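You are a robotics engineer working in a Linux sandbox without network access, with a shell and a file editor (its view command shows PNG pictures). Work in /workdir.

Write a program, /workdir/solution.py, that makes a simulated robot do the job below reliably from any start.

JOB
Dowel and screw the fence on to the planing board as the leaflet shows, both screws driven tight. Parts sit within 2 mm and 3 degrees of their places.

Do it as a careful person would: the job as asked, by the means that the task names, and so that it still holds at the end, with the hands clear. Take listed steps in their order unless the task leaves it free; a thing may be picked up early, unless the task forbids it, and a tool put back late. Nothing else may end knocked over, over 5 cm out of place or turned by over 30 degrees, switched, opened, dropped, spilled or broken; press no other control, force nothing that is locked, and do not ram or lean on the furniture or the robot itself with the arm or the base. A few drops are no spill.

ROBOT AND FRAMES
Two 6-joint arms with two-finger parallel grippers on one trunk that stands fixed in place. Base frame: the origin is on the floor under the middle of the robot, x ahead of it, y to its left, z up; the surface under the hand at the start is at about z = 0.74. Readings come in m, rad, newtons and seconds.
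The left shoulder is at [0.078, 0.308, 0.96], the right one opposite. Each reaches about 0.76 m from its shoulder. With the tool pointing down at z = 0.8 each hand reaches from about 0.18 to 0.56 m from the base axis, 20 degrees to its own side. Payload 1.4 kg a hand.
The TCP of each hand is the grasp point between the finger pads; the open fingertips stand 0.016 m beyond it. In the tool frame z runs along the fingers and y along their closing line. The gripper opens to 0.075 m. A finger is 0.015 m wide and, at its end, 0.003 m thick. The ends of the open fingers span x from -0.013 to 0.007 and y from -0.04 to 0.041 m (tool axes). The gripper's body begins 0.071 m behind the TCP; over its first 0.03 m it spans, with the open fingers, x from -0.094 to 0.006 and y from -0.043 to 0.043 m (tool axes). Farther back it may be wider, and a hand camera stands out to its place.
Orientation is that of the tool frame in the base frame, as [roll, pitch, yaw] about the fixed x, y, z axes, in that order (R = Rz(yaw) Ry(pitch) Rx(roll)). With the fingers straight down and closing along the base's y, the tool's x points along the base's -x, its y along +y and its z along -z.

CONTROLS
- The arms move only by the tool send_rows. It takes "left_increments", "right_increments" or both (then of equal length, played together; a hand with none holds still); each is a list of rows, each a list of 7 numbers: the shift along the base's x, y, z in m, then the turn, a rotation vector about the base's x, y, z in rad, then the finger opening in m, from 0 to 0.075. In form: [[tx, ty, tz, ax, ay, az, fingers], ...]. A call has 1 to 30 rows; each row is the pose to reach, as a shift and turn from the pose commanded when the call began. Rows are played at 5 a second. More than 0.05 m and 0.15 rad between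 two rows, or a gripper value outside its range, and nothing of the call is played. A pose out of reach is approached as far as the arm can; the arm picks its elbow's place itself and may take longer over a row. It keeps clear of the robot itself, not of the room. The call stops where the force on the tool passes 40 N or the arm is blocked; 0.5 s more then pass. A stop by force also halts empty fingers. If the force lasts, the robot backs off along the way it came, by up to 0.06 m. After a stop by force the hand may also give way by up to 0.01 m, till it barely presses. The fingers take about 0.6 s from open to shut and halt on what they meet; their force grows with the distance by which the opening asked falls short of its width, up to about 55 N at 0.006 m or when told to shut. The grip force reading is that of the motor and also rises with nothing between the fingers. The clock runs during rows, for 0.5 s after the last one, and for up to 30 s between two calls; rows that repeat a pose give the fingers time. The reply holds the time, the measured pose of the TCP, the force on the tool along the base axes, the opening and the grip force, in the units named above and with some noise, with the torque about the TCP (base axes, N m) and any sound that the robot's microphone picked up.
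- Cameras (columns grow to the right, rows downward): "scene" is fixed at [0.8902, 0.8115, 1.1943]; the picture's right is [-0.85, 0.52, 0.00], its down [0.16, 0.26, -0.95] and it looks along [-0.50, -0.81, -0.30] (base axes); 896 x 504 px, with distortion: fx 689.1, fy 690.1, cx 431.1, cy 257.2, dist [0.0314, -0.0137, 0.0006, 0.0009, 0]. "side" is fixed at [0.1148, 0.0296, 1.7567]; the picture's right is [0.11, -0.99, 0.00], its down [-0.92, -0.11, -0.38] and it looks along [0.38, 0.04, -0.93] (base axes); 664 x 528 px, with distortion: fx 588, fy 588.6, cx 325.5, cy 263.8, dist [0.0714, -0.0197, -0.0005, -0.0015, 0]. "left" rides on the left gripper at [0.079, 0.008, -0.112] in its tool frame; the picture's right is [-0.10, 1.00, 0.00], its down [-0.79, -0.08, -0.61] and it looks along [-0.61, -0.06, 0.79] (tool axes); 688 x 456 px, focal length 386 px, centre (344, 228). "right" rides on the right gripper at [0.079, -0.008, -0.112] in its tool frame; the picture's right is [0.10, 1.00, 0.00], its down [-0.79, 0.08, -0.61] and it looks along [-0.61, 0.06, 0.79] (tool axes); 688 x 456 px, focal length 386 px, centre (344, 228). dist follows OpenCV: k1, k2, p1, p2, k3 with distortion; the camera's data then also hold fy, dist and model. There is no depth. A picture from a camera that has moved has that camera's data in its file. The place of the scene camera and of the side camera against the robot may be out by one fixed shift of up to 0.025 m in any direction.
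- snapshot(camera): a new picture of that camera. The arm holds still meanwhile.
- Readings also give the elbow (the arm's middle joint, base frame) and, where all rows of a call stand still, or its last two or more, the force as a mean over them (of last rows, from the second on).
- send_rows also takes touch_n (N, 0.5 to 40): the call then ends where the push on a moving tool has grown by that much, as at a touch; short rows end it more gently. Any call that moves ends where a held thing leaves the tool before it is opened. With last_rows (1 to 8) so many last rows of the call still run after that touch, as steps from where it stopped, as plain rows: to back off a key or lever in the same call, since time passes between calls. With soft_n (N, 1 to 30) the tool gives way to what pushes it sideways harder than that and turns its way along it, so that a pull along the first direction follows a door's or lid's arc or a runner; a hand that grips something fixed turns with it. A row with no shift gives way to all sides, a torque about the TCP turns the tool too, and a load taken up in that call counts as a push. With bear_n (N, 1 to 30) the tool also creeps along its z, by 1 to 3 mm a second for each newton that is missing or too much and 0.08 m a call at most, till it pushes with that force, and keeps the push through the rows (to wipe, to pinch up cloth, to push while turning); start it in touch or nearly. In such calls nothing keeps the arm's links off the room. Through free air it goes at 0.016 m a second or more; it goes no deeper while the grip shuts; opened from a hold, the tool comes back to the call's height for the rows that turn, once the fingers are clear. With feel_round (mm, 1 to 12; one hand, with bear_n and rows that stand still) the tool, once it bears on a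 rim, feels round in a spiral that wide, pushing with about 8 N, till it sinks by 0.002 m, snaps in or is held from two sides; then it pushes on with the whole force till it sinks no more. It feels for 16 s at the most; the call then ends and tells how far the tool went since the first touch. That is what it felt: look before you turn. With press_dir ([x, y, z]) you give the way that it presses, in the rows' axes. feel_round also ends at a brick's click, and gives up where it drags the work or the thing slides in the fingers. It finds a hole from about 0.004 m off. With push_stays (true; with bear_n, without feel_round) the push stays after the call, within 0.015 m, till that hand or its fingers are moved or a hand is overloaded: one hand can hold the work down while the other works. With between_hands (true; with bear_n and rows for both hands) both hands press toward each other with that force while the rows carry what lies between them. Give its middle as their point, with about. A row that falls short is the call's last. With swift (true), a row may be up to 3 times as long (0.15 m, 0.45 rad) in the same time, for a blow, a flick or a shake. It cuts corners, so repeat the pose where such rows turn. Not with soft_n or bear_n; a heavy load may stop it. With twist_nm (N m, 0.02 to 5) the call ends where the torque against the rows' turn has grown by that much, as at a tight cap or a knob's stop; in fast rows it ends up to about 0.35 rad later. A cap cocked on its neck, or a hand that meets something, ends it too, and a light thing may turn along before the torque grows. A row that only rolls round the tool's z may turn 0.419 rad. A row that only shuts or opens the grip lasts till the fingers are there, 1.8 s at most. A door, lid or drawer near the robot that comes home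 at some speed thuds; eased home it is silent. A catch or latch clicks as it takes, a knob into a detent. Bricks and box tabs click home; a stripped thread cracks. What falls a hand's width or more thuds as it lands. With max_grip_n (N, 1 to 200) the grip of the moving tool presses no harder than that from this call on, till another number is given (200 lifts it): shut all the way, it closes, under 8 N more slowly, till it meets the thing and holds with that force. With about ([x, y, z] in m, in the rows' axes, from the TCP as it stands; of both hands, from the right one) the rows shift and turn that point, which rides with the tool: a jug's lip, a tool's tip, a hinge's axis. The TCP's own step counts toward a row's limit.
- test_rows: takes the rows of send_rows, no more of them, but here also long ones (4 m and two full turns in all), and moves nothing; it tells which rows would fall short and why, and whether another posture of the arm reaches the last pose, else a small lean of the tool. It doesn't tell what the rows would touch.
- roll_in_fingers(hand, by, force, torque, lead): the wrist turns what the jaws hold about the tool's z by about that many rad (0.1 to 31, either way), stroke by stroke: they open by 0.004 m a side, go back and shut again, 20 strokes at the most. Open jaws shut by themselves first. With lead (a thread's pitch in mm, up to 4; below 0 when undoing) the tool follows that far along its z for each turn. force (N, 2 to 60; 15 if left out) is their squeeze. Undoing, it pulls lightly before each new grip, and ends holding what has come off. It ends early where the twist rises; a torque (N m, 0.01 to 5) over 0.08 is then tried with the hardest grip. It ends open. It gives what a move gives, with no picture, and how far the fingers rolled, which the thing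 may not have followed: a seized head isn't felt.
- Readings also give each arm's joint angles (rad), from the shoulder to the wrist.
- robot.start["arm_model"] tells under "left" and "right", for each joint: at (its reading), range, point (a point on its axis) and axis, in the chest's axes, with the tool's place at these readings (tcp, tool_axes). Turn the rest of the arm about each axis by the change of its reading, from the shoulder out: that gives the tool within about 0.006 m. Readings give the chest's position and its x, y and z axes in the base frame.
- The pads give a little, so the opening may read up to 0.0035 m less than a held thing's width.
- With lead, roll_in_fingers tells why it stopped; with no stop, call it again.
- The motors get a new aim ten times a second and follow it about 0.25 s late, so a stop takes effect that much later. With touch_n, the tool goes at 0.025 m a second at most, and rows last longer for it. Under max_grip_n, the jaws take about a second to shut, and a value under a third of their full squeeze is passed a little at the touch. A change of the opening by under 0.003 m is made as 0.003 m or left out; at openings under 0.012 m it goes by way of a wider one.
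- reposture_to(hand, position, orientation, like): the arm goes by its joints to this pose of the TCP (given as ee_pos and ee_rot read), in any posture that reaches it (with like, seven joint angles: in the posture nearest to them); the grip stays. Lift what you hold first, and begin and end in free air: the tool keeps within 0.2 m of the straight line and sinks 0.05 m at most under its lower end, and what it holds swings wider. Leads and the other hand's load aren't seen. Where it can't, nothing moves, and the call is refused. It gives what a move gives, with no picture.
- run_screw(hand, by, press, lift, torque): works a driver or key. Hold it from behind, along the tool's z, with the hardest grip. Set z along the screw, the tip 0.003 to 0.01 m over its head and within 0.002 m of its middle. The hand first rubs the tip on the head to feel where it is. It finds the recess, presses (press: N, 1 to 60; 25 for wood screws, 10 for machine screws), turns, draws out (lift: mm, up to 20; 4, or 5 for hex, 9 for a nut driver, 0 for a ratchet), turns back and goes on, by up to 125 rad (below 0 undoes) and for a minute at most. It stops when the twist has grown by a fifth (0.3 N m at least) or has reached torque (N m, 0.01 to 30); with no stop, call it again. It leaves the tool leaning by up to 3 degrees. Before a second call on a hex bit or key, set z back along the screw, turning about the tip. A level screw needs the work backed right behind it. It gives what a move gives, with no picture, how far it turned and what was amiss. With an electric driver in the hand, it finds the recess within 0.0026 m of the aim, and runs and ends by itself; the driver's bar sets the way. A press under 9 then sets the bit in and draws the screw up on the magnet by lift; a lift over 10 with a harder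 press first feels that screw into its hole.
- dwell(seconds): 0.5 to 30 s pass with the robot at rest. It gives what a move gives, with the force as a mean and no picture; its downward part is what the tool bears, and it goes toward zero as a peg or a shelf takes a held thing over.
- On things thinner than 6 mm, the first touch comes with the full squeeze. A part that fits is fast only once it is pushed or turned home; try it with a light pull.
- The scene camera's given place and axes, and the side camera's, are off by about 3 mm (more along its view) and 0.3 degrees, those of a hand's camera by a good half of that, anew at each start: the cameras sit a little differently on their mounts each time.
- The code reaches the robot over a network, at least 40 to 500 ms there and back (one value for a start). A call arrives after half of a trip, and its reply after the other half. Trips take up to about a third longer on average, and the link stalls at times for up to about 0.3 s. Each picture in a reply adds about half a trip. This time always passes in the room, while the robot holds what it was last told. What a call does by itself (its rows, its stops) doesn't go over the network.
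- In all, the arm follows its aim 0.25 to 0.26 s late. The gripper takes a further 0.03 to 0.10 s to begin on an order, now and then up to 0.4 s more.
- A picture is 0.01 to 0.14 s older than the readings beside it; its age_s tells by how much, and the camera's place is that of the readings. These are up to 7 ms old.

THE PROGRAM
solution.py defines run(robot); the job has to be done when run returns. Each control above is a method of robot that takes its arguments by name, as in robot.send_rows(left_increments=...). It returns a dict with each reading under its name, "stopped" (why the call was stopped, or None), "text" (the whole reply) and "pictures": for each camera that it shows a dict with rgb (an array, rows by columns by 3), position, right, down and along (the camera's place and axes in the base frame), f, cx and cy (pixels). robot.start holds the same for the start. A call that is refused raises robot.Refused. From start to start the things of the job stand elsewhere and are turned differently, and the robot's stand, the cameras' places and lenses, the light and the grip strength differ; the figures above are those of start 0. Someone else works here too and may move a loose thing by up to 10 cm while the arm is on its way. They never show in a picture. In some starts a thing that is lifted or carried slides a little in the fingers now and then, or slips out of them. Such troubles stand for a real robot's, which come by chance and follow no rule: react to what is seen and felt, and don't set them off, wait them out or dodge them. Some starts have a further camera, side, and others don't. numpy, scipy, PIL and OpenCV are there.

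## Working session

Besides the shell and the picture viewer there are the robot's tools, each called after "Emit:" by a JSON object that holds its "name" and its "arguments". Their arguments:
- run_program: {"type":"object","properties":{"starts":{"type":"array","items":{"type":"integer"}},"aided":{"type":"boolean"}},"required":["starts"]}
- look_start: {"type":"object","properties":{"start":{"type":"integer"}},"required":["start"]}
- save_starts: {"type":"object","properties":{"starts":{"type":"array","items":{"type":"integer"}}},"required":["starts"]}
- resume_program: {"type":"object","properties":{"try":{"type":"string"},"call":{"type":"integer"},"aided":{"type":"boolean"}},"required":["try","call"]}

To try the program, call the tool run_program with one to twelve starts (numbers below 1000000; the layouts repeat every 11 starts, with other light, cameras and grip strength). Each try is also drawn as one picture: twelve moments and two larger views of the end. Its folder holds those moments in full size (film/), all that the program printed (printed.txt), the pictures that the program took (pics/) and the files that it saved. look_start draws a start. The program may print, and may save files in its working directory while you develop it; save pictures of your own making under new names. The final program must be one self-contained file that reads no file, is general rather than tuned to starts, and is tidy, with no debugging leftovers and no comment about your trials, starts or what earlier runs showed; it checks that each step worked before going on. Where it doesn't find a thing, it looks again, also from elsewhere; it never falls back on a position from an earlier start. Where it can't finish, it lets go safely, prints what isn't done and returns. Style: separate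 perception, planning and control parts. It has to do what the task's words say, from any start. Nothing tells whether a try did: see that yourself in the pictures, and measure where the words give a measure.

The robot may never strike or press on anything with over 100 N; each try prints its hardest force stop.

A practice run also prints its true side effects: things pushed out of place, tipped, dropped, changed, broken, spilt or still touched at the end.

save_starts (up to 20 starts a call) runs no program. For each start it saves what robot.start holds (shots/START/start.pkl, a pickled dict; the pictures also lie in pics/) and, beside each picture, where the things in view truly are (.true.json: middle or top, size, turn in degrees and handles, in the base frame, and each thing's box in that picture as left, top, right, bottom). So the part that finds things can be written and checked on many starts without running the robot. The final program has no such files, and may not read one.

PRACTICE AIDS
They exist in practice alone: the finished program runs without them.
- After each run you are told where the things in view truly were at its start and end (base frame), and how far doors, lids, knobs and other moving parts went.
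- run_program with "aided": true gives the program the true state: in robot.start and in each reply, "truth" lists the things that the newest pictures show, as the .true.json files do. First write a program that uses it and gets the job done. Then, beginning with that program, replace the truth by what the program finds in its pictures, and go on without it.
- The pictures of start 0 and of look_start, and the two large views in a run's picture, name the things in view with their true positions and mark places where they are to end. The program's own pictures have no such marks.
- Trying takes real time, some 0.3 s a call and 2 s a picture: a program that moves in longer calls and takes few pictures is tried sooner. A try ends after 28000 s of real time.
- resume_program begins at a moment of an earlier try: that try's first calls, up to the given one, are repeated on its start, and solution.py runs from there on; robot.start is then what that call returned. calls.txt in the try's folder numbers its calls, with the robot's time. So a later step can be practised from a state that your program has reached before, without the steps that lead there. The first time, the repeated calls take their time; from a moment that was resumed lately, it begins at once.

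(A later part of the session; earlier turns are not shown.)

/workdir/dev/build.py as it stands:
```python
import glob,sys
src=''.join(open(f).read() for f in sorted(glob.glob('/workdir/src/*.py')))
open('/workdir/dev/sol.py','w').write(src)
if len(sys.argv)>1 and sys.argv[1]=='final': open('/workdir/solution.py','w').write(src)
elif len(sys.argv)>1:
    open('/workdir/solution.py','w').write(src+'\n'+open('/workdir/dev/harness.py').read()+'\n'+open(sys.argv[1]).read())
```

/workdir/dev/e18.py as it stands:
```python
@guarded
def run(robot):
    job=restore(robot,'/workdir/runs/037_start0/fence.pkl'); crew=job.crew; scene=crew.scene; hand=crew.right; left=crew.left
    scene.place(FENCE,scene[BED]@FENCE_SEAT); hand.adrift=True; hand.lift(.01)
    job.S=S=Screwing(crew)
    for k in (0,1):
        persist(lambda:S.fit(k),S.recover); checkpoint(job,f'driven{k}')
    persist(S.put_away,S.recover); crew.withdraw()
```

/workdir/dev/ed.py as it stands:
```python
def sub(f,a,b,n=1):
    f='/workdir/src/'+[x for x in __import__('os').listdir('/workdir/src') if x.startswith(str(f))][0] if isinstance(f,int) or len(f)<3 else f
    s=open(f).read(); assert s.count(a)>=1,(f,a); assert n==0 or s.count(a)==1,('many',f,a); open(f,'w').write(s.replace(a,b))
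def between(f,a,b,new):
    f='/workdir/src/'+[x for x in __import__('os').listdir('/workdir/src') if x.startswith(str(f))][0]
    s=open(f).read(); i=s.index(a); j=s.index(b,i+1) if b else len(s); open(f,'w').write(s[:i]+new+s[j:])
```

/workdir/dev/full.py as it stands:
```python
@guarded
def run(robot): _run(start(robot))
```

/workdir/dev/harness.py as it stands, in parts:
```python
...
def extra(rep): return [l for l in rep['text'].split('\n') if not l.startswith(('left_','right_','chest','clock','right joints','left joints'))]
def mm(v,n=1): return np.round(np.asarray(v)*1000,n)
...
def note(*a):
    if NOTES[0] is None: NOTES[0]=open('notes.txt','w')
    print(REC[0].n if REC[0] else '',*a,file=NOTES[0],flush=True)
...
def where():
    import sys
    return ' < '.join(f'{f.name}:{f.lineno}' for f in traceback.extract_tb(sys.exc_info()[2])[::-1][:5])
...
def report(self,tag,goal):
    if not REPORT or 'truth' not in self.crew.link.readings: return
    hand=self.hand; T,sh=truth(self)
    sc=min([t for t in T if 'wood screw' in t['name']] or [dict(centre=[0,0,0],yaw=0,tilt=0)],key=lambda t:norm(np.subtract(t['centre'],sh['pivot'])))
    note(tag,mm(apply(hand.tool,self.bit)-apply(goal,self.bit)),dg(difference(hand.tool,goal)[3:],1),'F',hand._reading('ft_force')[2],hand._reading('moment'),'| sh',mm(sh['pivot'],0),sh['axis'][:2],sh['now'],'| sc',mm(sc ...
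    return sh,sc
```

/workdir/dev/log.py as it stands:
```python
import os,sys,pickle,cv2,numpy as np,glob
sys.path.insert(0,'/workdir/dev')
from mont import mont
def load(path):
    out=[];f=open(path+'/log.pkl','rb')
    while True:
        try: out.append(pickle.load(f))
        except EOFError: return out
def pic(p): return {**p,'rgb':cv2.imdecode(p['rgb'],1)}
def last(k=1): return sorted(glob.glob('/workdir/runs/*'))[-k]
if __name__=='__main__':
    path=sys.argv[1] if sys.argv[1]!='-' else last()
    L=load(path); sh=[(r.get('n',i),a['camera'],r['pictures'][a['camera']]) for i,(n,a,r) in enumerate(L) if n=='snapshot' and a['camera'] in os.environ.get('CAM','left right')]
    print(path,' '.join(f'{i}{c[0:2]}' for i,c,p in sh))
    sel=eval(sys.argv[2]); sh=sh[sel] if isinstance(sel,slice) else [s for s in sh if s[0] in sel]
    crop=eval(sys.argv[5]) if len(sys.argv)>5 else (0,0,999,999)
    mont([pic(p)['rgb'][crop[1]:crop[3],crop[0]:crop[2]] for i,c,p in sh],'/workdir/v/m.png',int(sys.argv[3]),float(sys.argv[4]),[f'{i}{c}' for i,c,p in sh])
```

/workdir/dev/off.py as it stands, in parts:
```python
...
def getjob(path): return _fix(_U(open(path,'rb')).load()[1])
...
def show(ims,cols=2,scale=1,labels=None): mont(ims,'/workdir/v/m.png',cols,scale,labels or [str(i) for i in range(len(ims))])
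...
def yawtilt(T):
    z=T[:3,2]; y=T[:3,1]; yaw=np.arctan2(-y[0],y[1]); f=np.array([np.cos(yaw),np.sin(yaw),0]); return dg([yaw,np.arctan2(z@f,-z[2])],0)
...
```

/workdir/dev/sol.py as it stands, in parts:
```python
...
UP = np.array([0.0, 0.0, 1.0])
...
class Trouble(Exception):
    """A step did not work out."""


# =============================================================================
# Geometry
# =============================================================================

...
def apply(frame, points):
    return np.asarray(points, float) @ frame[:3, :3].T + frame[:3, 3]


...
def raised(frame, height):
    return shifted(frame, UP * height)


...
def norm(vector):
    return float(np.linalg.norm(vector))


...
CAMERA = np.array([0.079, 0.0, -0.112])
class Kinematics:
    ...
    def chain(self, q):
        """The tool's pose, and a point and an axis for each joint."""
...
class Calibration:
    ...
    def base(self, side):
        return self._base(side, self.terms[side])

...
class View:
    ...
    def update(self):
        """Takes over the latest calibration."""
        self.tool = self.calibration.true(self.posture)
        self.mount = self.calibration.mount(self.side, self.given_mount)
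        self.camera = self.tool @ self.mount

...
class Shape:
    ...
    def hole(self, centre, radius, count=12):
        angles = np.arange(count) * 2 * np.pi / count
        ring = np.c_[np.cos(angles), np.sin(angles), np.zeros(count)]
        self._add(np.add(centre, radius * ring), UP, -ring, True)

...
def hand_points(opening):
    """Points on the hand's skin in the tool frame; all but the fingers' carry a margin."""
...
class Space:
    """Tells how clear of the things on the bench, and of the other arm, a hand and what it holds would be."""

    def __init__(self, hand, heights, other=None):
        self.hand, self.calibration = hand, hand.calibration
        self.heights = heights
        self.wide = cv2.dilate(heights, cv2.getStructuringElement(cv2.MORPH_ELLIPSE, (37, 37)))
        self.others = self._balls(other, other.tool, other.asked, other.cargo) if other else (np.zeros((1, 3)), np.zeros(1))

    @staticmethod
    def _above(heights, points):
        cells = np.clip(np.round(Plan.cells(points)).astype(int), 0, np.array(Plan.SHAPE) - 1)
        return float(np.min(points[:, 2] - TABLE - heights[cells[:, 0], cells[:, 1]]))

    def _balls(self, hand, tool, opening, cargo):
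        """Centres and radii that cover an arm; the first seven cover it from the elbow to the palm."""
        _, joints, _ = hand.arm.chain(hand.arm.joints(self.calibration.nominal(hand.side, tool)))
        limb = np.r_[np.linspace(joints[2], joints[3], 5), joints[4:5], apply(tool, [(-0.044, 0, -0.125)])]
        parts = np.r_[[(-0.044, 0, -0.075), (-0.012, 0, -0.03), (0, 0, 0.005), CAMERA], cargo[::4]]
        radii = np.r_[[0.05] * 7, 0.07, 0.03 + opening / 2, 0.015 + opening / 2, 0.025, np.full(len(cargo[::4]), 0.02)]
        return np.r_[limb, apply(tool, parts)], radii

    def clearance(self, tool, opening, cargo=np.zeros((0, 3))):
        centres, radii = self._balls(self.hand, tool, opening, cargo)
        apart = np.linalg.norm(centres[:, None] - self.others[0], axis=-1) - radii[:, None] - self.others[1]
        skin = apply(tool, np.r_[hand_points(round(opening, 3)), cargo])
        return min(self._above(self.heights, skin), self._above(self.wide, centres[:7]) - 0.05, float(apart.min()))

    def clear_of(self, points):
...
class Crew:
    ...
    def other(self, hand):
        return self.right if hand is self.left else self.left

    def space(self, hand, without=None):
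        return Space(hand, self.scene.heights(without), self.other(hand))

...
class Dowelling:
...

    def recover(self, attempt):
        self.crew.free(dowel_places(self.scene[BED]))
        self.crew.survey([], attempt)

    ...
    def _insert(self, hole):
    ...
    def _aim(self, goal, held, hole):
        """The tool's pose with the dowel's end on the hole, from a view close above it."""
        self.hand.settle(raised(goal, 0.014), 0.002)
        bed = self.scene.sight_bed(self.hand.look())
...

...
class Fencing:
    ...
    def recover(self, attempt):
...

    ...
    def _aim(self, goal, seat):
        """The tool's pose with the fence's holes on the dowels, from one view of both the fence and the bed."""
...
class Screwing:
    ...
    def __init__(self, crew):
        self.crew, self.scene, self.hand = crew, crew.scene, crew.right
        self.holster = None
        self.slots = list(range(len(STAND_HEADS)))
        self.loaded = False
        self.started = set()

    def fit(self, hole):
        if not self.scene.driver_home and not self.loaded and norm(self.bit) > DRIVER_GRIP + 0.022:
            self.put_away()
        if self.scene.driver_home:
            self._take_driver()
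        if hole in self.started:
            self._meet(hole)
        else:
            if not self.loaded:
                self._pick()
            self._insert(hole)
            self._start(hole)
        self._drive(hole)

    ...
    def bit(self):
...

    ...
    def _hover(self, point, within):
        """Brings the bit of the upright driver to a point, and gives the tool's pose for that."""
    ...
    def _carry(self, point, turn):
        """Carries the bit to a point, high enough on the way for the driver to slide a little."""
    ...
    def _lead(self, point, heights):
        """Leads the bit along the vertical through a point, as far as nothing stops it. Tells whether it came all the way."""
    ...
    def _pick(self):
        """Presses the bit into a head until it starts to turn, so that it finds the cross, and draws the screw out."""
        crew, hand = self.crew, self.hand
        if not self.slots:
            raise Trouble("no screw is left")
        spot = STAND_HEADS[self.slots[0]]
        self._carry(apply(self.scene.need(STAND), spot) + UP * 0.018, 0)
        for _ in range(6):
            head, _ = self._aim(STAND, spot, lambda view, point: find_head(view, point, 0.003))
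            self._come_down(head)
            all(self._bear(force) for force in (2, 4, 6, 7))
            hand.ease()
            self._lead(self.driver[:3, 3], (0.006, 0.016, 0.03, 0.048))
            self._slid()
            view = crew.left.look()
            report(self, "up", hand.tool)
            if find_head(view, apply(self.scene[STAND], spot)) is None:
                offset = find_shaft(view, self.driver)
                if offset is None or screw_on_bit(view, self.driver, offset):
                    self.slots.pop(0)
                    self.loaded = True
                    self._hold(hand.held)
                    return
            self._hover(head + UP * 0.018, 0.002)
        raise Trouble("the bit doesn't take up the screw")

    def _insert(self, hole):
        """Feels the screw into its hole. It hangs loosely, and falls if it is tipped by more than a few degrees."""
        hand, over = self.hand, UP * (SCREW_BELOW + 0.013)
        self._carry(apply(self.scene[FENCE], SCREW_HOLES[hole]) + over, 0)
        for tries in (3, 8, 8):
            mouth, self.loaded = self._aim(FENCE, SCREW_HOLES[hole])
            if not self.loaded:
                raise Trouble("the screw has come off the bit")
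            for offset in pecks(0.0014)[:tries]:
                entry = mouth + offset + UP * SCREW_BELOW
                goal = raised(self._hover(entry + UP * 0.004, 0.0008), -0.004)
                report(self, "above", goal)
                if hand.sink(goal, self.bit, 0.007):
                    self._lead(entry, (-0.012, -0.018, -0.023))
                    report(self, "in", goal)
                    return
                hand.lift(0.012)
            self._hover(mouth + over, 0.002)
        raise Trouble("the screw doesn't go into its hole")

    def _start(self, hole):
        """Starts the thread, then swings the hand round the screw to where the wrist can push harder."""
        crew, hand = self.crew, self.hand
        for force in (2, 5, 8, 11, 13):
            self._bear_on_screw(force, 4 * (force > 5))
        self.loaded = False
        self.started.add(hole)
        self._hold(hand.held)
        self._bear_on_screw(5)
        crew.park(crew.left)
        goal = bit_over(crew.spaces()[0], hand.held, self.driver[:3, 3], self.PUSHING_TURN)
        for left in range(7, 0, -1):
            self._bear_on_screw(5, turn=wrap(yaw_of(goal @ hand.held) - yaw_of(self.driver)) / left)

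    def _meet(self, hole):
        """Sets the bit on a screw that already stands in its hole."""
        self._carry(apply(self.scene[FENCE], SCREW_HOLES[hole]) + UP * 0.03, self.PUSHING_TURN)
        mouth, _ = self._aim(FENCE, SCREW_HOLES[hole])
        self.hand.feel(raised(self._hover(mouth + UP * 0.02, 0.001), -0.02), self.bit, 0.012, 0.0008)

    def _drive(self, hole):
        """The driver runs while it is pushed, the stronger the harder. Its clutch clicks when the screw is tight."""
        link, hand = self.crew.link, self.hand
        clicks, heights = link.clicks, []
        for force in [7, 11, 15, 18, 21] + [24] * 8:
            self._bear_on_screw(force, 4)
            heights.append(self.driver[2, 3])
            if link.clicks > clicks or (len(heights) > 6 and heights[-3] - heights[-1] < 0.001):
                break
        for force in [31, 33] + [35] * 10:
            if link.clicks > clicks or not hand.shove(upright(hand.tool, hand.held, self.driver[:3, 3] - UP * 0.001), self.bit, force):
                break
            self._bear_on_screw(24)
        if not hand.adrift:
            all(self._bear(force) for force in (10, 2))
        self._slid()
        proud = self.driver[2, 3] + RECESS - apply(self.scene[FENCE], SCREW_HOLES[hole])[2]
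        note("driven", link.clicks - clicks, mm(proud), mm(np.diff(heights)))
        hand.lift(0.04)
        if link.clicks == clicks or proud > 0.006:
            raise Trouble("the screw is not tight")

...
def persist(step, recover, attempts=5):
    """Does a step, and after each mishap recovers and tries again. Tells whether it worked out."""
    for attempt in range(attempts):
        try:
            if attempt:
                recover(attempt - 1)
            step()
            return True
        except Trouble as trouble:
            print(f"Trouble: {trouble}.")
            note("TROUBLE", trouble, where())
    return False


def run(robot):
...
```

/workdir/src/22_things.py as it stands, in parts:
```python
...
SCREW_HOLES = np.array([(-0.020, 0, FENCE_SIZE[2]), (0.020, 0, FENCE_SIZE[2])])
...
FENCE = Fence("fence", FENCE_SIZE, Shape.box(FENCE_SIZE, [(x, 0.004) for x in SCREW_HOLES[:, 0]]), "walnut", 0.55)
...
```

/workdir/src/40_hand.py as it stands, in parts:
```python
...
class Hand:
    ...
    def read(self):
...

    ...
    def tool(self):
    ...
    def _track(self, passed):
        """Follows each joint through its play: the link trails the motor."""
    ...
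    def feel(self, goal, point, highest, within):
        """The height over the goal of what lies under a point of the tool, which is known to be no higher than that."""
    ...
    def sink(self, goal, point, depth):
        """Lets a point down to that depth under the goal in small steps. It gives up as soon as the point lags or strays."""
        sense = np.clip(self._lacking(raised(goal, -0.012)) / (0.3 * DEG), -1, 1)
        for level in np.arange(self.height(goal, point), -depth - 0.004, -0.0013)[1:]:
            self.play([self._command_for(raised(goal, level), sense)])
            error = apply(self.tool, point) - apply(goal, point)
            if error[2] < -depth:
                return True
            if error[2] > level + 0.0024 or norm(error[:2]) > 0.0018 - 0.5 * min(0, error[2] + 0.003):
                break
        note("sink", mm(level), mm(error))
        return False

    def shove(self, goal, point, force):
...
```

```bash
cd /workdir; python3 - <<'E'
exec(open('/workdir/dev/ed.py').read())
sub('00','''    """A step did not work out."""
''','''    """A step did not work out."""


class DeadEnd(Trouble):
    """A step did not work out, and trying again won't help."""
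''')
sub(30,'''        self.others = self._balls(other, other.tool, other.asked, other.cargo) if other else (np.zeros((1, 3)), np.zeros(1))
''','''        self.others = np.zeros((1, 3)), np.zeros(1)
        if other:
            balls = [self._balls(other, raised(other.tool, height), other.asked, other.cargo) for height in (-0.04, 0, 0.03)]
            self.others = [np.concatenate(part) for part in zip(*balls)]
''')
sub(30,'''    """Tells how clear of the things on the bench, and of the other arm, a hand and what it holds would be."""
''','''    """Tells how clear a hand and what it holds would be of the things on the bench, and of the other arm at its work."""

    ARMS_APART = 0.025
''')
sub(30,"- 0.05, float(apart.min()))","- 0.05, apart.min() - self.ARMS_APART)")
sub(50,'''        self.started = set()
''','''        self.entered = set()
''')
between(50,'''        if hole in self.started:
            self._meet''','    def recover(self, attempt):\n        crew, scene, hand = self.crew, self.scene, self.hand\n        if scene.driver_home','''        if not self.loaded and hole not in self.entered:
            self._pick()
        if not (self.loaded and self._insert(hole)):
            self._meet(hole)
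        self._start(hole)
        self._drive(hole)

''')
sub(50,'raise Trouble("no screw is left")','raise DeadEnd("no screw is left")')
sub(50,'''        """Feels the screw into its hole. It hangs loosely, and falls if it is tipped by more than a few degrees."""''',
'''        """Feels the screw into its hole; it hangs loosely and must not be tipped. Tells whether it was still on the bit."""''')
sub(50,'''                raise Trouble("the screw has come off the bit")
''','''                return False
''')
sub(50,'''                    self._lead(entry, (-0.012, -0.018, -0.023))
                    report(self, "in", goal)
                    return
''','''                    self.entered.add(hole)
                    self._lead(entry, (-0.012, -0.018, -0.023))
                    report(self, "in", goal)
                    return True
''')
sub(50,'''        self.started.add(hole)
''','')
between(50,'    def _meet(self, hole):','    def _drive','''    def _meet(self, hole):
        """Sets the bit on a screw that was left standing in its hole."""
        self._carry(apply(self.scene[FENCE], SCREW_HOLES[hole]) + UP * 0.04, 0)
        mouth, _ = self._aim(FENCE, SCREW_HOLES[hole])
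        if hole not in self.entered:
            raise DeadEnd("a screw has come off the bit")
        self.hand.feel(raised(self._hover(mouth + UP * 0.02, 0.001), -0.02), self.bit, 0.012, 0.0008)

''')
sub(50,'''            note("TROUBLE", trouble, where())
''','''            note("TROUBLE", trouble, where())
            if isinstance(trouble, DeadEnd):
                break
''')
E
python3 dev/build.py dev/e18.py
```

```text
(no output)
```

Emit:
{"name": "resume_program", "arguments": {"try": "037_start0", "call": 379, "aided": true}}

```text
start 0: the program ran to its end; ended at 1091 s after 323 calls; force stops 0; side effects: none; picture: runs/049_start0/film.png
truly, at the start (base frame, m): rebated birch bed middle [0.449, -0.182, 0.752], turned 95.0 degrees; walnut fence middle [0.638, 0.02, 0.751], turned -179.0 degrees; wooden dowel middle [0.609, -0.084, 0.744], turned 139.0 degrees; wooden dowel middle [0.605, 0.083, 0.744], turned 42.0 degrees; wood screw middle [0.443, 0.083, 0.763], turned 11.0 degrees; wood screw middle [0.473, 0.088, 0.763], turned 11.0 degrees; walnut peg middle [0.405, 0.321, 0.765], turned 90.0 degrees; walnut peg middle [0.405, 0.289, 0.765], turned 90.0 degrees; walnut peg middle [0.405, 0.257, 0.765], turned 90.0 degrees; peg block middle [0.405, 0.273, 0.751], turned -90.0 degrees; electric cross screwdriver middle [0.567, -0.371, 0.899], turned 0.0 degrees; walnut peg middle [0.405, 0.225, 0.765], turned 90.0 degrees; way bar (green end pushed in: it drives in; red: o middle [0.567, -0.376, 0.848], slid to 0.005 (shut -0.005, open 0.005); electric cross screwdriver shaft middle [0.567, -0.37, 0.795], turned to 0.0 degrees (shut 0.0, open 360.0); cross screwdriver middle [0.651, -0.37, 0.841], turned 0.0 degrees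; tool block middle [0.61, -0.37, 0.775], turned 0.0 degrees
truly, at the end (base frame, m): rebated birch bed middle [0.448, -0.181, 0.752], turned 96.0 degrees; walnut fence middle [0.482, -0.264, 0.775], turned -174.0 degrees; wood screw middle [0.462, -0.266, 0.768], turned 143.0 degrees; wood screw middle [0.501, -0.262, 0.768], turned 131.0 degrees; walnut peg middle [0.405, 0.321, 0.765], turned 90.0 degrees; walnut peg middle [0.405, 0.289, 0.765], turned 90.0 degrees; walnut peg middle [0.405, 0.257, 0.765], turned 90.0 degrees; peg block middle [0.405, 0.273, 0.751], turned -90.0 degrees; electric cross screwdriver middle [0.566, -0.369, 0.899], turned 0.0 degrees; walnut peg middle [0.405, 0.225, 0.765], turned 90.0 degrees; way bar (green end pushed in: it drives in; red: o middle [0.567, -0.374, 0.849], slid to 0.005 (shut -0.005, open 0.005); electric cross screwdriver shaft middle [0.567, -0.37, 0.795], turned to -5657.3 degrees (shut 0.0, open 360.0); tenoned rail middle [0.585, 0.297, 0.756], turned -91.0 degrees; cross screwdriver middle [0.651, -0.37, 0.841], turned 0.0 degrees; tool block middle [0.61, -0.37, 0.775], turned 0.0 degrees; slotted stile middle [0.525, 0.16, 0.756], turned 1.0 degrees
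truly, parts that move: way bar (green end pushed in: it drives in; red: o slides from -5 (shut) to 5 (open) mm: 5 at the start, 5 to 5 on the way, 5 at the end; electric cross screwdriver shaft turns from 0 (shut) to 360 (open) degrees: 0 at the start, -5657.5 to 0 on the way, -5657.3 at the end
Trouble: the left arm's move was cut short (out of reach).
```

```bash
cd /workdir; W=150 dev/n | grep -v -e 'shaft 0' -e outlook | sed -n 12,200p
```

```text
448 screw on bit 0.79
454 in hand [-1 -0.4 1.1] [0.8 0.2 154.8]
457 screw on bit 0.72
459 screw on bit 0.69
459 aim [-3 -0]
466 above [-0.2 -0.2 3.7] [0.1 0.1 0.1] F -1.7 [0.06, 0.09, -0.05] | sh [461 -266 823] [0.0, 0.0] -368.7 | sc [461 -266 807] -2.0 0
467 sink 2.4 [0.2 -2.6 0.8]
473 above [0.6 -0.1 3.9] [-0 -0.1 -0] F -2.5 [0.0, 0.03, -0.04] | sh [462 -264 824] [0.0, 0.0] -368.7 | sc [462 -264 808] -2.0 0
488 in [1.6 0.9 -18.1] [0.2 -0.6 0.1] F 4.1 [-0.03, 0.69, -0.02] | sh [463 -264 800] [-0.02, 0.0] -466.5 | sc [462 -265 784] -99.0 5
490 2 [0.5 -0 0.3] [0.2 -0.2 -0] F -0.6 [0.0, 0.22, -0.04] | sh [463 -264 799] [0.0, 0.0] -466.6 | sc [462 -265 783] -101.0 4
492 5 [0.2 -0.2 -3] [0.1 0 0] F 1.4 [0.04, -0.01, 0.01] | sh [462 -265 795] [0.0, 0.0] -466.6 | sc [462 -265 779] -100.0 1
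494 8 [1.3 -1.5 -0.3] [-0.3 -0.3 0.2] F 5.9 [0.0, 0.27, 0.15] | sh [462 -266 793] [0.0, 0.01] -741.4 | sc [462 -266 778] -14.0 0
496 11 [1.1 -0.2 -0.8] [-0.6 -0.3 0.6] F 9.2 [-0.01, -0.02, 0.11] | sh [461 -266 792] [0.0, 0.01] -1064.3 | sc [461 -266 776] 24.0 0
498 13 [1.5 -0.1 -0] [-0.4 -0.5 1] F 9.2 [0.03, -0.15, 0.15] | sh [461 -266 790] [0.0, 0.01] -1316.4 | sc [461 -266 775] 133.0 0
500 5 [-4.2 0.7 -3.7] [-0.2 0.5 0.5] F 4.2 [-0.1, 0.39, 0.17] | sh [462 -266 790] [0.01, 0.0] -1372.3 | sc [462 -266 775] 77.0 0
503 5 [-0 0 -0.1] [-0 -0.2 0.1] F 4.4 [-0.09, 0.34, 0.11] | sh [462 -266 790] [0.0, 0.0] -1383.7 | sc [462 -266 775] 76.0 0
505 5 [-0 0.4 0.1] [-0.1 -0.3 0.3] F 4.4 [-0.13, 0.27, 0.16] | sh [462 -266 790] [0.0, 0.01] -1395.9 | sc [462 -266 775] 73.0 0
507 5 [-0.1 1.7 -0.2] [0.1 0.1 0.3] F 4.0 [-0.06, 0.22, 0.18] | sh [462 -266 790] [0.0, 0.0] -1407.2 | sc [462 -266 775] 72.0 0
509 5 [0.1 -0.1 0.2] [0.2 -0 -0.1] F 4.6 [-0.2, 0.28, 0.19] | sh [462 -266 790] [0.0, 0.0] -1419.5 | sc [462 -266 775] 69.0 0
511 5 [0.1 -0.2 0.2] [-0 0.2 0.1] F 3.0 [-0.1, 0.15, 0.12] | sh [462 -266 790] [0.0, 0.01] -1431.4 | sc [462 -266 775] 67.0 0
513 5 [0 0.2 0.3] [-0 -0 -0.2] F 3.5 [-0.11, 0.12, 0.16] | sh [462 -266 790] [0.0, 0.01] -1443.0 | sc [462 -266 775] 65.0 0
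515 5 [0.2 0.1 0.1] [-0 -0.2 0] F 3.9 [-0.05, 0.06, 0.13] | sh [462 -266 790] [0.0, 0.01] -1454.7 | sc [462 -266 775] 63.0 0
517 7 [0.4 -0 0.2] [-0 -0.2 0.3] F 4.2 [-0.07, 0.07, 0.16] | sh [462 -266 790] [0.0, 0.01] -1459.1 | sc [462 -266 775] 59.0 0
519 11 [1.1 -0.7 0.3] [-0.1 -0.3 0.4] F 8.8 [-0.04, 0.09, 0.17] | sh [462 -266 790] [0.0, 0.01] -1510.3 | sc [462 -266 774] 8.0 0
521 15 [1 -0.3 -1.3] [-0.1 -0.2 0.4] F 10.7 [0.05, 0.07, 0.22] | sh [462 -266 788] [0.0, 0.01] -1875.0 | sc [462 -266 773] 4.0 0
523 18 [0.6 -0.3 -2] [-0.2 -0.4 0.6] F 14.4 [0.03, 0.11, 0.22] | sh [462 -266 786] [0.0, 0.01] -2359.6 | sc [462 -266 770] -120.0 0
525 21 [0.2 -0.5 -2.3] [-0.2 -0.2 0.7] F 18.5 [-0.13, 0.17, 0.44] | sh [462 -266 783] [0.0, 0.01] -2797.7 | sc [462 -266 768] 162.0 0
527 24 [1.5 -0.2 0.5] [-0.3 -1 1.1] F 23.7 [-0.21, 0.2, 0.59] | sh [462 -266 783] [-0.01, 0.01] -2810.3 | sc [462 -266 768] 151.0 0
529 24 [-1 0.3 -0.7] [-0.2 -0.4 0.6] F 22.9 [-0.15, 0.23, 0.62] | sh [462 -266 783] [0.0, 0.01] -2813.1 | sc [462 -266 768] 149.0 0
530 heard click
532 24 [0.3 -0.1 -0.1] [-0.2 -0.4 0.5] F 20.8 [-0.14, 0.1, 0.0] | sh [462 -266 783] [0.0, 0.01] -2820.1 | sc [462 -266 768] 143.0 0
534 10 [-2 1.7 -0.7] [0.5 0.6 0.3] F 7.5 [0.0, 0.09, -0.01] | sh [461 -266 783] [0.02, 0.0] -2820.1 | sc [462 -266 768] 143.0 0
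536 2 [-0.7 0.2 -0.4] [0.5 0.4 0.1] F 1.6 [-0.09, 0.04, 0.01] | sh [461 -266 783] [0.01, 0.0] -2820.1 | sc [462 -266 768] 143.0 0
537 in hand [3.9 0.9 -1.3] [1.9 -0.6 157.5]
537 driven 1 0.9 [0.3 -1.3 -2 -2.3 0.5 -0.7]
539 CHECKPOINT driven0
542 in hand [-1.1 -0.6 0.7] [1.7 0 156.8]
548 aim [-5.8 -6.1]
558 above [-0.4 0.8 4.8] [0.2 0.2 -0.1] F -3.0 [0.01, 0.0, 0.03] | sh [467 85 784] [0.0, 0.0] -2820.1 | sc [469 85 763] 10.0 2
560 down [-1.1 2.7 0.6] [0.2 -0.3 0.1] F -2.2 [0.0, 0.02, 0.04] | sh [469 85 781] [-0.01, 0.0] -2820.1 | sc [469 85 763] 8.0 2
562 2 [-1.2 -2.1 -1] [-0.1 -0 -0] F -2.4 [0.03, 0.0, 0.01] | sh [467 82 778] [0.0, 0.0] -2820.1 | sc [468 83 763] 19.0 3
564 4 [1.2 0.9 0.1] [0.1 -0.3 0.1] F 1.2 [-0.02, 0.03, 0.01] | sh [467 83 778] [-0.01, 0.0] -2820.1 | sc [468 83 763] 19.0 2
566 6 [-0.3 -0.1 0.6] [-0 -0.2 0.1] F -0.4 [0.18, -0.22, 0.02] | sh [467 82 778] [0.0, 0.01] -2916.8 | sc [468 83 763] -79.0 4
568 7 [0.2 -0.4 0.5] [-0.2 -0.2 0.1] F 4.8 [0.02, -0.06, 0.05] | sh [467 82 778] [0.0, 0.01] -3098.6 | sc [467 83 763] 99.0 4
578 up [0 0 0] [0 0 0] F -3.0 [0.04, 0.01, 0.01] | sh [468 84 832] [-0.01, 0.01] -3259.9 | sc [469 83 816] -63.0 0
578 screw on bit 0.74
582 in hand [1.3 0 4.4] [1.2 0.1 160.2]
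586 screw on bit 0.72
588 screw on bit 0.72
588 aim [-3.2 0.7]
593 above [-0.3 0.5 3.4] [0.2 0.1 0.2] F -3.7 [-0.01, -0.01, 0.02] | sh [502 -262 823] [0.0, 0.0] -3259.9 | sc [502 -262 808] -103.0 0
594 sink 2.1 [2.8 0.6 3]
598 above [-0.2 -0.3 2.6] [-0.1 -0.1 -0.1] F -4.1 [0.02, -0.05, 0.05] | sh [502 -263 823] [-0.01, 0.01] -3259.9 | sc [502 -263 807] -103.0 1
611 in [1.8 -0.2 -19.4] [-0 -0.4 0.2] F 2.1 [-0.17, 0.53, 0.0] | sh [504 -262 801] [-0.01, 0.0] -3259.9 | sc [502 -262 785] -107.0 5
613 2 [-2.1 -0.4 -3.9] [-0.1 0.3 0.1] F 0.0 [0.0, -0.01, 0.01] | sh [501 -262 795] [0.0, 0.0] -3259.9 | sc [501 -262 780] -107.0 2
615 5 [3.8 1.8 -0.6] [-0 -0.6 0.6] F 3.4 [-0.01, 0.22, 0.02] | sh [503 -261 794] [-0.01, 0.0] -3337.1 | sc [502 -261 779] -179.0 3
617 8 [-0.8 -0.2 0.1] [-0.2 -0.3 0.6] F 4.0 [0.01, -0.08, 0.07] | sh [501 -262 794] [0.0, 0.01] -3498.4 | sc [501 -262 778] 21.0 0
619 11 [2.8 -0.3 1.5] [-0.3 -0.6 0.7] F 6.5 [0.03, -0.27, 0.07] | sh [501 -262 793] [0.0, 0.01] -3684.0 | sc [501 -262 777] -164.0 0
621 13 [0.3 0 -1] [-0.6 -0.4 0.8] F 7.1 [0.05, -0.26, 0.11] | sh [501 -262 792] [0.01, 0.01] -3880.5 | sc [501 -262 776] 0.0 0
623 5 [-4.3 0.2 -3.3] [-0.4 0.4 0.6] F 2.6 [-0.03, 0.21, 0.08] | sh [501 -262 792] [0.01, 0.01] -3918.6 | sc [501 -262 776] -37.0 0
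626 5 [-0.4 0.3 0.1] [-0.1 -0.3 0] F 2.9 [0.0, 0.09, 0.02] | sh [501 -262 792] [0.0, 0.01] -3928.2 | sc [501 -262 776] -38.0 0
628 5 [0.3 0.3 -0.2] [0.3 -0.1 -0.7] F 2.3 [0.08, -0.09, -0.16] | sh [501 -262 792] [0.0, 0.0] -3928.2 | sc [501 -262 776] -35.0 0
630 5 [-0.2 0.3 -0] [0.3 0 -1] F 2.4 [0.0, 0.06, -0.15] | sh [501 -262 792] [0.0, 0.0] -3928.3 | sc [501 -262 776] -26.0 0
632 5 [0.3 0.3 0.5] [0.1 -0 -0.7] F 2.8 [-0.06, 0.13, -0.15] | sh [501 -262 792] [0.0, 0.0] -3928.3 | sc [501 -262 776] -17.0 0
634 5 [-0.3 -0.3 0.1] [-0.3 0.3 -0.3] F 2.3 [-0.07, 0.04, -0.18] | sh [501 -262 792] [0.01, 0.01] -3928.3 | sc [501 -262 776] -7.0 0
636 5 [0.1 -0.4 0.2] [-0.1 -0.1 0.1] F 1.4 [0.02, 0.02, -0.16] | sh [501 -262 792] [0.0, 0.01] -3928.3 | sc [501 -262 776] 3.0 0
638 5 [0.4 0.6 0.5] [-0.2 -0.2 0.2] F 1.6 [0.01, -0.01, -0.09] | sh [501 -262 792] [0.0, 0.01] -3928.3 | sc [501 -262 776] 14.0 0
640 7 [0.3 -0 0.1] [-0.2 0 0.3] F 4.9 [-0.03, 0.0, -0.1] | sh [501 -262 792] [0.0, 0.01] -3928.3 | sc [501 -262 776] 14.0 0
642 11 [0.9 -0.6 -0.4] [-0.3 -0.2 0.6] F 6.7 [0.06, 0.04, 0.16] | sh [501 -262 791] [0.0, 0.01] -4050.9 | sc [501 -262 776] -102.0 0
644 15 [0.9 -0.3 -1.2] [-0.4 -0.3 0.7] F 10.6 [0.09, 0.03, 0.1] | sh [501 -262 789] [0.0, 0.01] -4409.4 | sc [501 -262 774] -100.0 0
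646 18 [0.7 -0.5 -1.8] [-0.4 -0.4 0.9] F 13.1 [0.09, 0.03, 0.24] | sh [501 -262 787] [0.0, 0.01] -4852.2 | sc [501 -262 772] 178.0 0
648 21 [0.5 -0.3 -2.9] [-0.5 -0.3 1] F 17.4 [-0.03, 0.15, 0.33] | sh [501 -262 784] [0.0, 0.01] -5480.8 | sc [501 -262 769] -90.0 0
650 24 [2.2 -0.7 0.3] [-0.7 -1.1 1.4] F 21.1 [-0.16, 0.17, 0.52] | sh [501 -262 783] [-0.01, 0.01] -5611.6 | sc [501 -262 768] 141.0 0
652 24 [-1.9 1 -1.1] [-0.4 -0.3 1.3] F 21.9 [-0.13, 0.18, 0.55] | sh [501 -262 783] [0.0, 0.01] -5615.2 | sc [501 -262 768] 139.0 0
653 heard click
655 24 [0.2 0.9 -0.3] [-0.6 -0.7 1.7] F 20.2 [-0.21, 0.19, 0.66] | sh [501 -262 783] [-0.01, 0.02] -5626.0 | sc [501 -262 768] 131.0 0
657 10 [-1.2 0.7 -0.2] [-0.4 -0 0.8] F 6.6 [0.04, 0.04, 0.18] | sh [501 -262 783] [0.0, 0.01] -5626.7 | sc [501 -262 768] 131.0 0
659 2 [-2.2 0.6 -0.9] [-0.2 0.4 0.4] F -0.6 [0.01, 0.0, -0.01] | sh [501 -262 783] [0.01, 0.01] -5626.7 | sc [501 -262 768] 131.0 0
660 in hand [0.9 0.5 -1.6] [2.3 -0.6 160.2]
660 driven 1 1.3 [-0.4 -1.2 -1.8 -2.9 0.3 -1.1]
662 CHECKPOINT driven1
665 in hand [0.3 -0.9 4] [1.4 0.3 162.4]
667 in hand [0.4 1.3 -0.4] [1.4 -1 162.6]
677 above [-0.2 -0.6 4.9] [-0 0 -0.1] F -4.7 [0.01, -0.04, -0.06] | sh [567 -369 817] [-0.01, 0.0] -5626.7 | sc [501 -262 768] 131.0 0
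679 down [0.6 1.5 -0.4] [0.1 -0.1 0.3] F -2.8 [-0.02, -0.01, 0.0] | sh [569 -369 812] [-0.01, 0.0] -5626.7 | sc [501 -262 768] 131.0 0
681 1 [-3.8 0.3 -2] [0.2 0.5 -0.1] F -3.2 [0.03, -0.03, 0.01] | sh [564 -368 809] [0.0, 0.0] -5626.7 | sc [501 -262 768] 131.0 0
683 2 [1.1 -0.4 -3.2] [0.1 0 -0] F -2.3 [0.04, -0.17, -0.02] | sh [565 -368 805] [-0.01, 0.0] -5626.7 | sc [501 -262 768] 131.0 0
685 3 [1 -0.3 -1.1] [0.1 -0.2 0.1] F -1.9 [0.0, -0.28, -0.04] | sh [565 -368 804] [-0.01, 0.0] -5626.6 | sc [501 -262 768] 131.0 0
687 3 [0.6 -0.2 -0.8] [0.1 -0.1 0.1] F -1.9 [-0.02, -0.16, -0.03] | sh [566 -369 803] [-0.01, 0.0] -5626.6 | sc [501 -262 768] 131.0 0
695 in [0 0 0] [0 0 0] F -4.3 [-0.03, -0.08, 0.04] | sh [567 -370 747] [-0.01, 0.0] -5657.1 | sc [501 -262 768] 131.0 0
```

```bash
cd /workdir; W=150 dev/n | grep -v -e 'shaft 0' | sed -n 1,14p;  python3 - <<'E'
import sys; sys.path.insert(0,'dev')
exec(open('dev/off.py').read())
L=load('runs/049_start0')
job=getjob('runs/049_start0/driven0.pkl'); crew=job.crew
for n,a,r in L:
    if n=='send_rows' and 'out of reach' in r['text']:
        crew.link.readings.update(r); print(extra(r), len(a['left_increments']))
        for h in (crew.left,crew.right): h._track([])
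        print(r['n'], mm(crew.left.tool[:3,3],0), yawtilt(crew.left.tool), r['left_elbow'], r['right_elbow'], mm(crew.right.tool[:3,3],0), r['left_joint angles'])
        sp=crew.space(crew.left)
        c,rr=sp._balls(crew.left,crew.left.tool,0,np.zeros((0,3)))
        ap=np.linalg.norm(c[:,None]-sp.others[0],axis=-1)-rr[:,None]-sp.others[1]
        print(mm(ap.min()),np.unravel_index(ap.argmin(),ap.shape))
E
```

```text
390 in hand [-1.5 -0.1 -0.5] [0.2 -0.1 149.1]
405 outlook -3.0 0.41 True
406 TROUBLE the left arm's move was cut short (out of reach) play:1608 < follow:1634 < measure_twice:1869 < _aim:2330 < _pick:2366
416 in hand [3.1 -0.1 6.8] [1.3 -0.1 155.1]
421 outlook -3.0 0.41 True
423 outlook -78.0 0.34 True
423 aim [-2.7 -1.7]
428 above [0.3 0.4 5.1] [0.1 0 0.2] F -3.3 [0.0, -0.03, 0.0] | sh [443 83 786] [0.0, 0.0] -0.6 | sc [443 83 763] 11.0 2
430 down [-1.9 2.2 0] [0.4 -0.1 0.2] F -3.0 [-0.01, 0.03, 0.03] | sh [443 83 781] [-0.01, -0.01] -0.6 | sc [443 83 763] 13.0 1
432 2 [0.5 -0.1 0.4] [0.3 -0.1 -0] F -1.8 [0.01, -0.02, -0.02] | sh [443 83 780] [-0.01, 0.0] -0.6 | sc [443 82 763] 11.0 1
434 4 [1.1 -0.2 0.9] [0.2 -0.3 0.1] F -0.6 [0.04, -0.02, 0.01] | sh [443 82 780] [-0.01, 0.0] -0.6 | sc [443 82 763] 6.0 1
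436 6 [1 0.1 0.6] [0.1 -0.4 -0.1] F 3.2 [-0.07, 0.05, 0.01] | sh [441 79 778] [0.0, 0.01] -48.2 | sc [441 80 763] -1.0 2
438 7 [-2.1 -2.4 -2.1] [-0.4 -0 0.1] F 2.6 [0.21, -0.06, 0.06] | sh [441 79 778] [0.0, 0.01] -245.6 | sc [441 80 763] 162.0 3
448 up [0 0 0] [0 0 0] F -3.0 [-0.06, 0.07, 0.01] | sh [440 80 829] [0.0, 0.0] -368.7 | sc [441 80 813] 38.0 0
["left hand out of reach, approached as far as the arm can: row 9 (row 9: the arm would meet the robot's body; short by 0.015 m and 0.087 rad)", 'stops so far: 9, the hardest at 49 N'] 20
406 [188. 319. 920.] [-11.  -9.] [0.029, 0.3091, 1.2191] [0.1462, -0.214, 1.204] [440.  86. 948.] [0.276, -0.201, 0.0, 2.339, 1.178, 1.908, 0.122]
134.9 (np.int64(5), np.int64(43))
```

```bash
cd /workdir; python3 - <<'E'
import sys; sys.path.insert(0,'dev')
exec(open('dev/off.py').read())
L=load('runs/049_start0')
job=getjob('runs/049_start0/driven0.pkl'); crew=job.crew
print(crew.left.arm.base, crew.left.arm.shoulder)
for n,a,r in L:
    if n=='send_rows' and 'out of reach' in r['text']:
        crew.link.readings.update(r)
        for h in (crew.left,crew.right): h._track([])
        T=crew.left.read; print(mm(apply(T,CAMERA)))
        _,j,_=crew.left.arm.chain(crew.left.joints); print(mm(j,0))
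        P=apply(T,hand_points(0)); d=np.hypot(*(P[:,:2]-crew.left.arm.base[:2]).T); print(d.min(),P[d.argmin()])
ims=[cv2.imread('start0/pics/000_scene.png')[...,::-1],cv2.imread('start0/pics/000_side.png')[...,::-1]]
show(ims,2,0.9)
E
```

```text
[0.0598 0.3    0.9598] 0.02001242327279048
[ 122.2  286.3 1030.7]
[[  60.  300.  960.]
 [  79.  295.  960.]
 [  29.  309. 1219.]
 [ 259.  244. 1138.]
 [ 246.  247. 1065.]
 [ 246.  247. 1065.]]
0.042135746076808756 [0.1007 0.2897 1.0336]
```

View /workdir/v/m.png

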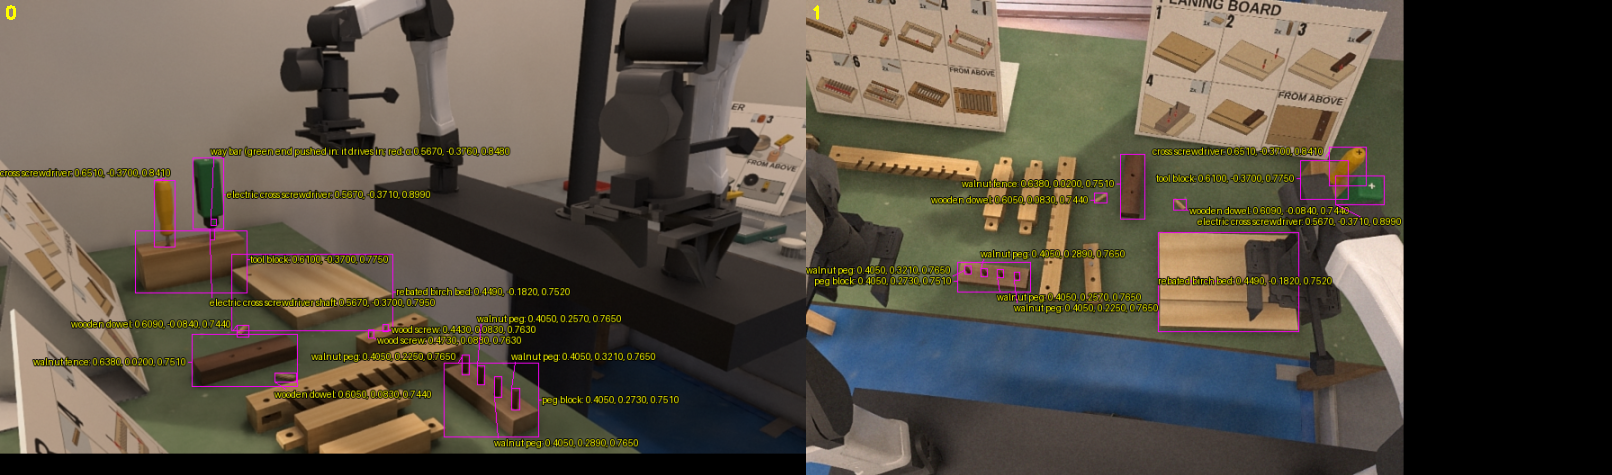

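```bash
cd /workdir; python3 - <<'E'
import json,numpy as np
c=json.load(open('start0/pics/000_scene.json'))
print(c.keys())
p=np.array([0.8902, 0.8115, 1.1943]); R=np.array([c['right'],c['down'],c['along']])
for u,v in ((400,208),(600,280),(770,345)):
    d=np.array([(u/.9-431.1)/689,(v/.9-257.2)/690,1])@R
    print([np.round(p+d*(z-p[2])/d[2],3) for z in (.88,.9,.92)])
exec(open('/workdir/dev/ed.py').read())
sub(30,'''    ARMS_APART = 0.025
''','''    ARMS_APART, ROBOT_FRONT = 0.025, 0.135
''')
sub(30,'''        return min(self._above(self.heights, skin), self._above(self.wide, centres[:7]) - 0.05, apart.min() - self.ARMS_APART)''',
'''        return min(self._above(self.heights, skin), self._above(self.wide, centres[:7]) - 0.05,
                   apart.min() - self.ARMS_APART, skin[:, 0].min() - self.ROBOT_FRONT)''')
E
cat src/20_view.py | sed -n 1,140p
```

```text
dict_keys(['position', 'right', 'down', 'along', 'f', 'cx', 'cy', 'fy', 'dist', 'model', 'age_s'])
[array([ 0.274, -0.148,  0.88 ]), array([ 0.313, -0.087,  0.9  ]), array([ 0.352, -0.026,  0.92 ])]
[array([0.241, 0.299, 0.88 ]), array([0.282, 0.332, 0.9  ]), array([0.323, 0.364, 0.92 ])]
[array([0.233, 0.519, 0.88 ]), array([0.275, 0.538, 0.9  ]), array([0.317, 0.556, 0.92 ])]

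# =============================================================================
# Perception: pictures, and fitting the edges of known shapes to them
# =============================================================================

def sample(image, pixels):
    """Bilinear lookup at an array of (column, row) pairs."""
    pixels = np.asarray(pixels, np.float32)
    flat = pixels.reshape(-1, 2)
    padded = np.zeros((-(-len(flat) // 1024) * 1024 or 1024, 2), np.float32)
    padded[:len(flat)] = flat
    found = cv2.remap(image, padded.reshape(-1, 1024, 2), None, cv2.INTER_LINEAR, borderMode=cv2.BORDER_REPLICATE)
    return found.reshape((-1,) + image.shape[2:])[:len(flat)].reshape(pixels.shape[:-1] + image.shape[2:])


def grow(mask, pixels):
    disc = cv2.getStructuringElement(cv2.MORPH_ELLIPSE, (2 * pixels + 1, 2 * pixels + 1))
    return cv2.dilate(mask.astype(np.uint8), disc) > 0


class View:
    """A hand camera's picture, with its colours told apart and the camera's calibrated pose."""

    def __init__(self, picture, read, posture, opening, calibration):
        self.side, self.posture, self.opening, self.calibration = posture.side, posture, opening, calibration
        self.rgb = picture["rgb"].astype(np.float32)
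        self.linear = (self.rgb / 255) ** 2.2
        self.focal = picture["f"]
        self.centre = np.array([picture["cx"], picture["cy"]]) - 0.5
        self.size = np.array(self.rgb.shape[1::-1])
        u, _, v = np.linalg.svd(np.c_[picture["right"], picture["down"], picture["along"]])
        self.given_mount = inverse(read) @ pose(u @ v, picture["position"])
        self.update()
        self.gripper = self._gripper_mask()
        self.hidden = grow(self.gripper, 5)
        self._classify()

    def update(self):
        """Takes over the latest calibration."""
        self.tool = self.calibration.true(self.posture)
        self.mount = self.calibration.mount(self.side, self.given_mount)
        self.camera = self.tool @ self.mount

    def pixels(self, in_camera):
        return self.focal * in_camera[..., :2] / np.maximum(in_camera[..., 2:], 1e-3) + self.centre

    def project(self, points):
        return self.pixels(apply(inverse(self.camera), points))

    def project_held(self, in_tool):
        return self.pixels(apply(inverse(self.mount), in_tool))

    def rays(self, pixels):
        flat = (np.asarray(pixels, float) - self.centre) / self.focal
        return unit(np.concatenate([flat, np.ones_like(flat[..., :1])], -1)) @ self.camera[:3, :3].T

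    def on_level(self, pixels, height):
        """The points at that height which the pixels show."""
        rays = self.rays(pixels)
        return self.camera[:3, 3] + rays * ((height - self.camera[2, 3]) / np.minimum(rays[..., 2:], -1e-3))

    def shows(self, pixels, border=3):
        inside = np.all((pixels >= border) & (pixels <= self.size - 1 - border), -1)
        return inside & (sample(self.hidden.astype(np.float32), pixels) < 0.5)

    def outline(self, pixels):
        """Mask of the convex hull of some pixels."""
        mask = np.zeros(self.rgb.shape[:2], np.uint8)
        corners = np.round(np.clip(np.reshape(pixels, (-1, 2)), -4000, 4000)).astype(np.int32)
        cv2.fillConvexPoly(mask, cv2.convexHull(corners), 1)
        return mask > 0

    def _gripper_mask(self):
        mask = self.outline(self.project_held(list(itertools.product((-0.094, FINGER_NEAR), (-0.046, 0.046), (-0.09, PALM)))))
        for sign in (-1, 1):
            for slab in zip(FINGER, FINGER[1:]):
                corners = [(x, sign * (self.opening / 2 + y), z)
                           for z, thick, far in slab for x in (far, FINGER_NEAR) for y in (0, thick)]
                mask |= self.outline(self.project_held(corners))
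        return mask

    def _classify(self):
        """Colours as log ratios against the bench's green, which takes out the camera's cast."""
        smooth = cv2.GaussianBlur(self.rgb, (0, 0), 0.9) + 4
        red, blue = np.log(smooth[..., 0] / smooth[..., 1]), np.log(smooth[..., 2] / smooth[..., 1])
        palm = self.project_held(np.mgrid[0.006:0.007:1, -0.03:0.03:30j, -0.08:-0.072:6j].reshape(3, -1).T)
        guess = (np.array([np.median(sample(red, palm)) - 0.17, np.median(sample(blue, palm)) - 0.23]),
                 3 * np.median(sample(smooth[..., 1].copy(), palm)))
        green, level = self.calibration.bench_colours.get(self.side, guess)
        for _ in range(5):
            near = (np.hypot(red - green[0], blue - green[1]) < 0.08) & ~self.hidden
            if near.sum() > 1500:
                green = np.array([red[near].mean(), blue[near].mean()])
                level = np.median(smooth[..., 1][near])
        if near.sum() > 40000 and self.tool[2, 2] < -0.95:
            self.calibration.bench_colours.setdefault(self.side, (green, level))
        self.red, self.blue = red - green[0], blue - green[1]
        self.light = np.log(smooth[..., 1] / level)
        seen = ~self.gripper
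        self.bench = seen & (np.abs(self.red) < 0.11) & (self.blue < 0.16) & (self.blue > -0.3)
        self.floor = seen & (self.blue > 0.4) & (self.red < 0.1)
        self.bare = self.bench | self.floor
        self.timber = seen & (self.red > 0.16) & (self.blue < 0.2)
        self.walnut = self.timber & (self.red + 0.85 * self.blue > 0.365) & (self.red > 0.25) & (self.light < 0.35)
        self.wood = self.timber & ~self.walnut
        self.steel = seen & (self.blue > 0.09) & (self.red > 0.05) & (self.red - self.blue < 0.16) & (self.light > -0.55)
        self.green = seen & (self.red < -0.3) & (self.blue < 0.1)


class Shape:
    """Points along the sharp edges of a solid. Each has the normal of the face it bounds and a way out of that face."""

    def __init__(self):
        self.points, self.normals, self.outward = (np.zeros((0, 3)) for _ in range(3))
        self.rim = np.zeros(0, bool)
        self.sharp = True

    def _add(self, points, normal, outward, rim):
        self.points = np.r_[self.points, points]
        self.normals = np.r_[self.normals, np.broadcast_to(normal, points.shape)]
        self.outward = np.r_[self.outward, np.broadcast_to(outward, points.shape)]
        self.rim = np.r_[self.rim, np.full(len(points), rim)]

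    def edge(self, a, b, normal, outward, pitch=0.005):
        count = max(3, int(norm(np.subtract(b, a)) / pitch))
        share = (np.arange(count)[:, None] + 0.5) / count
        self._add(np.add(a, share * np.subtract(b, a)), normal, outward, False)

    def face(self, low, high, normal, pitch=0.005, skip=()):
        """The four edges of an axis-parallel face."""
        axes = [k for k in range(3) if normal[k] == 0]
        for across, along in (axes, axes[::-1]):
            for sign, level in ((-1, low[across]), (1, high[across])):
                a, b, outward = np.array(low, float), np.array(high, float), np.eye(3)[across] * sign
                a[across] = b[across] = level
                if not any(np.allclose(outward, way) for way in skip):
                    self.edge(a, b, normal, outward, pitch)

    def creases(self, eye):
        """Which points lie between two faces that the eye sees."""
```

```bash
cd /workdir; python3 dev/build.py dev/full.py; python3 -c "
import ast;ast.parse(open('/workdir/solution.py').read())"
```

```text
(no output)
```

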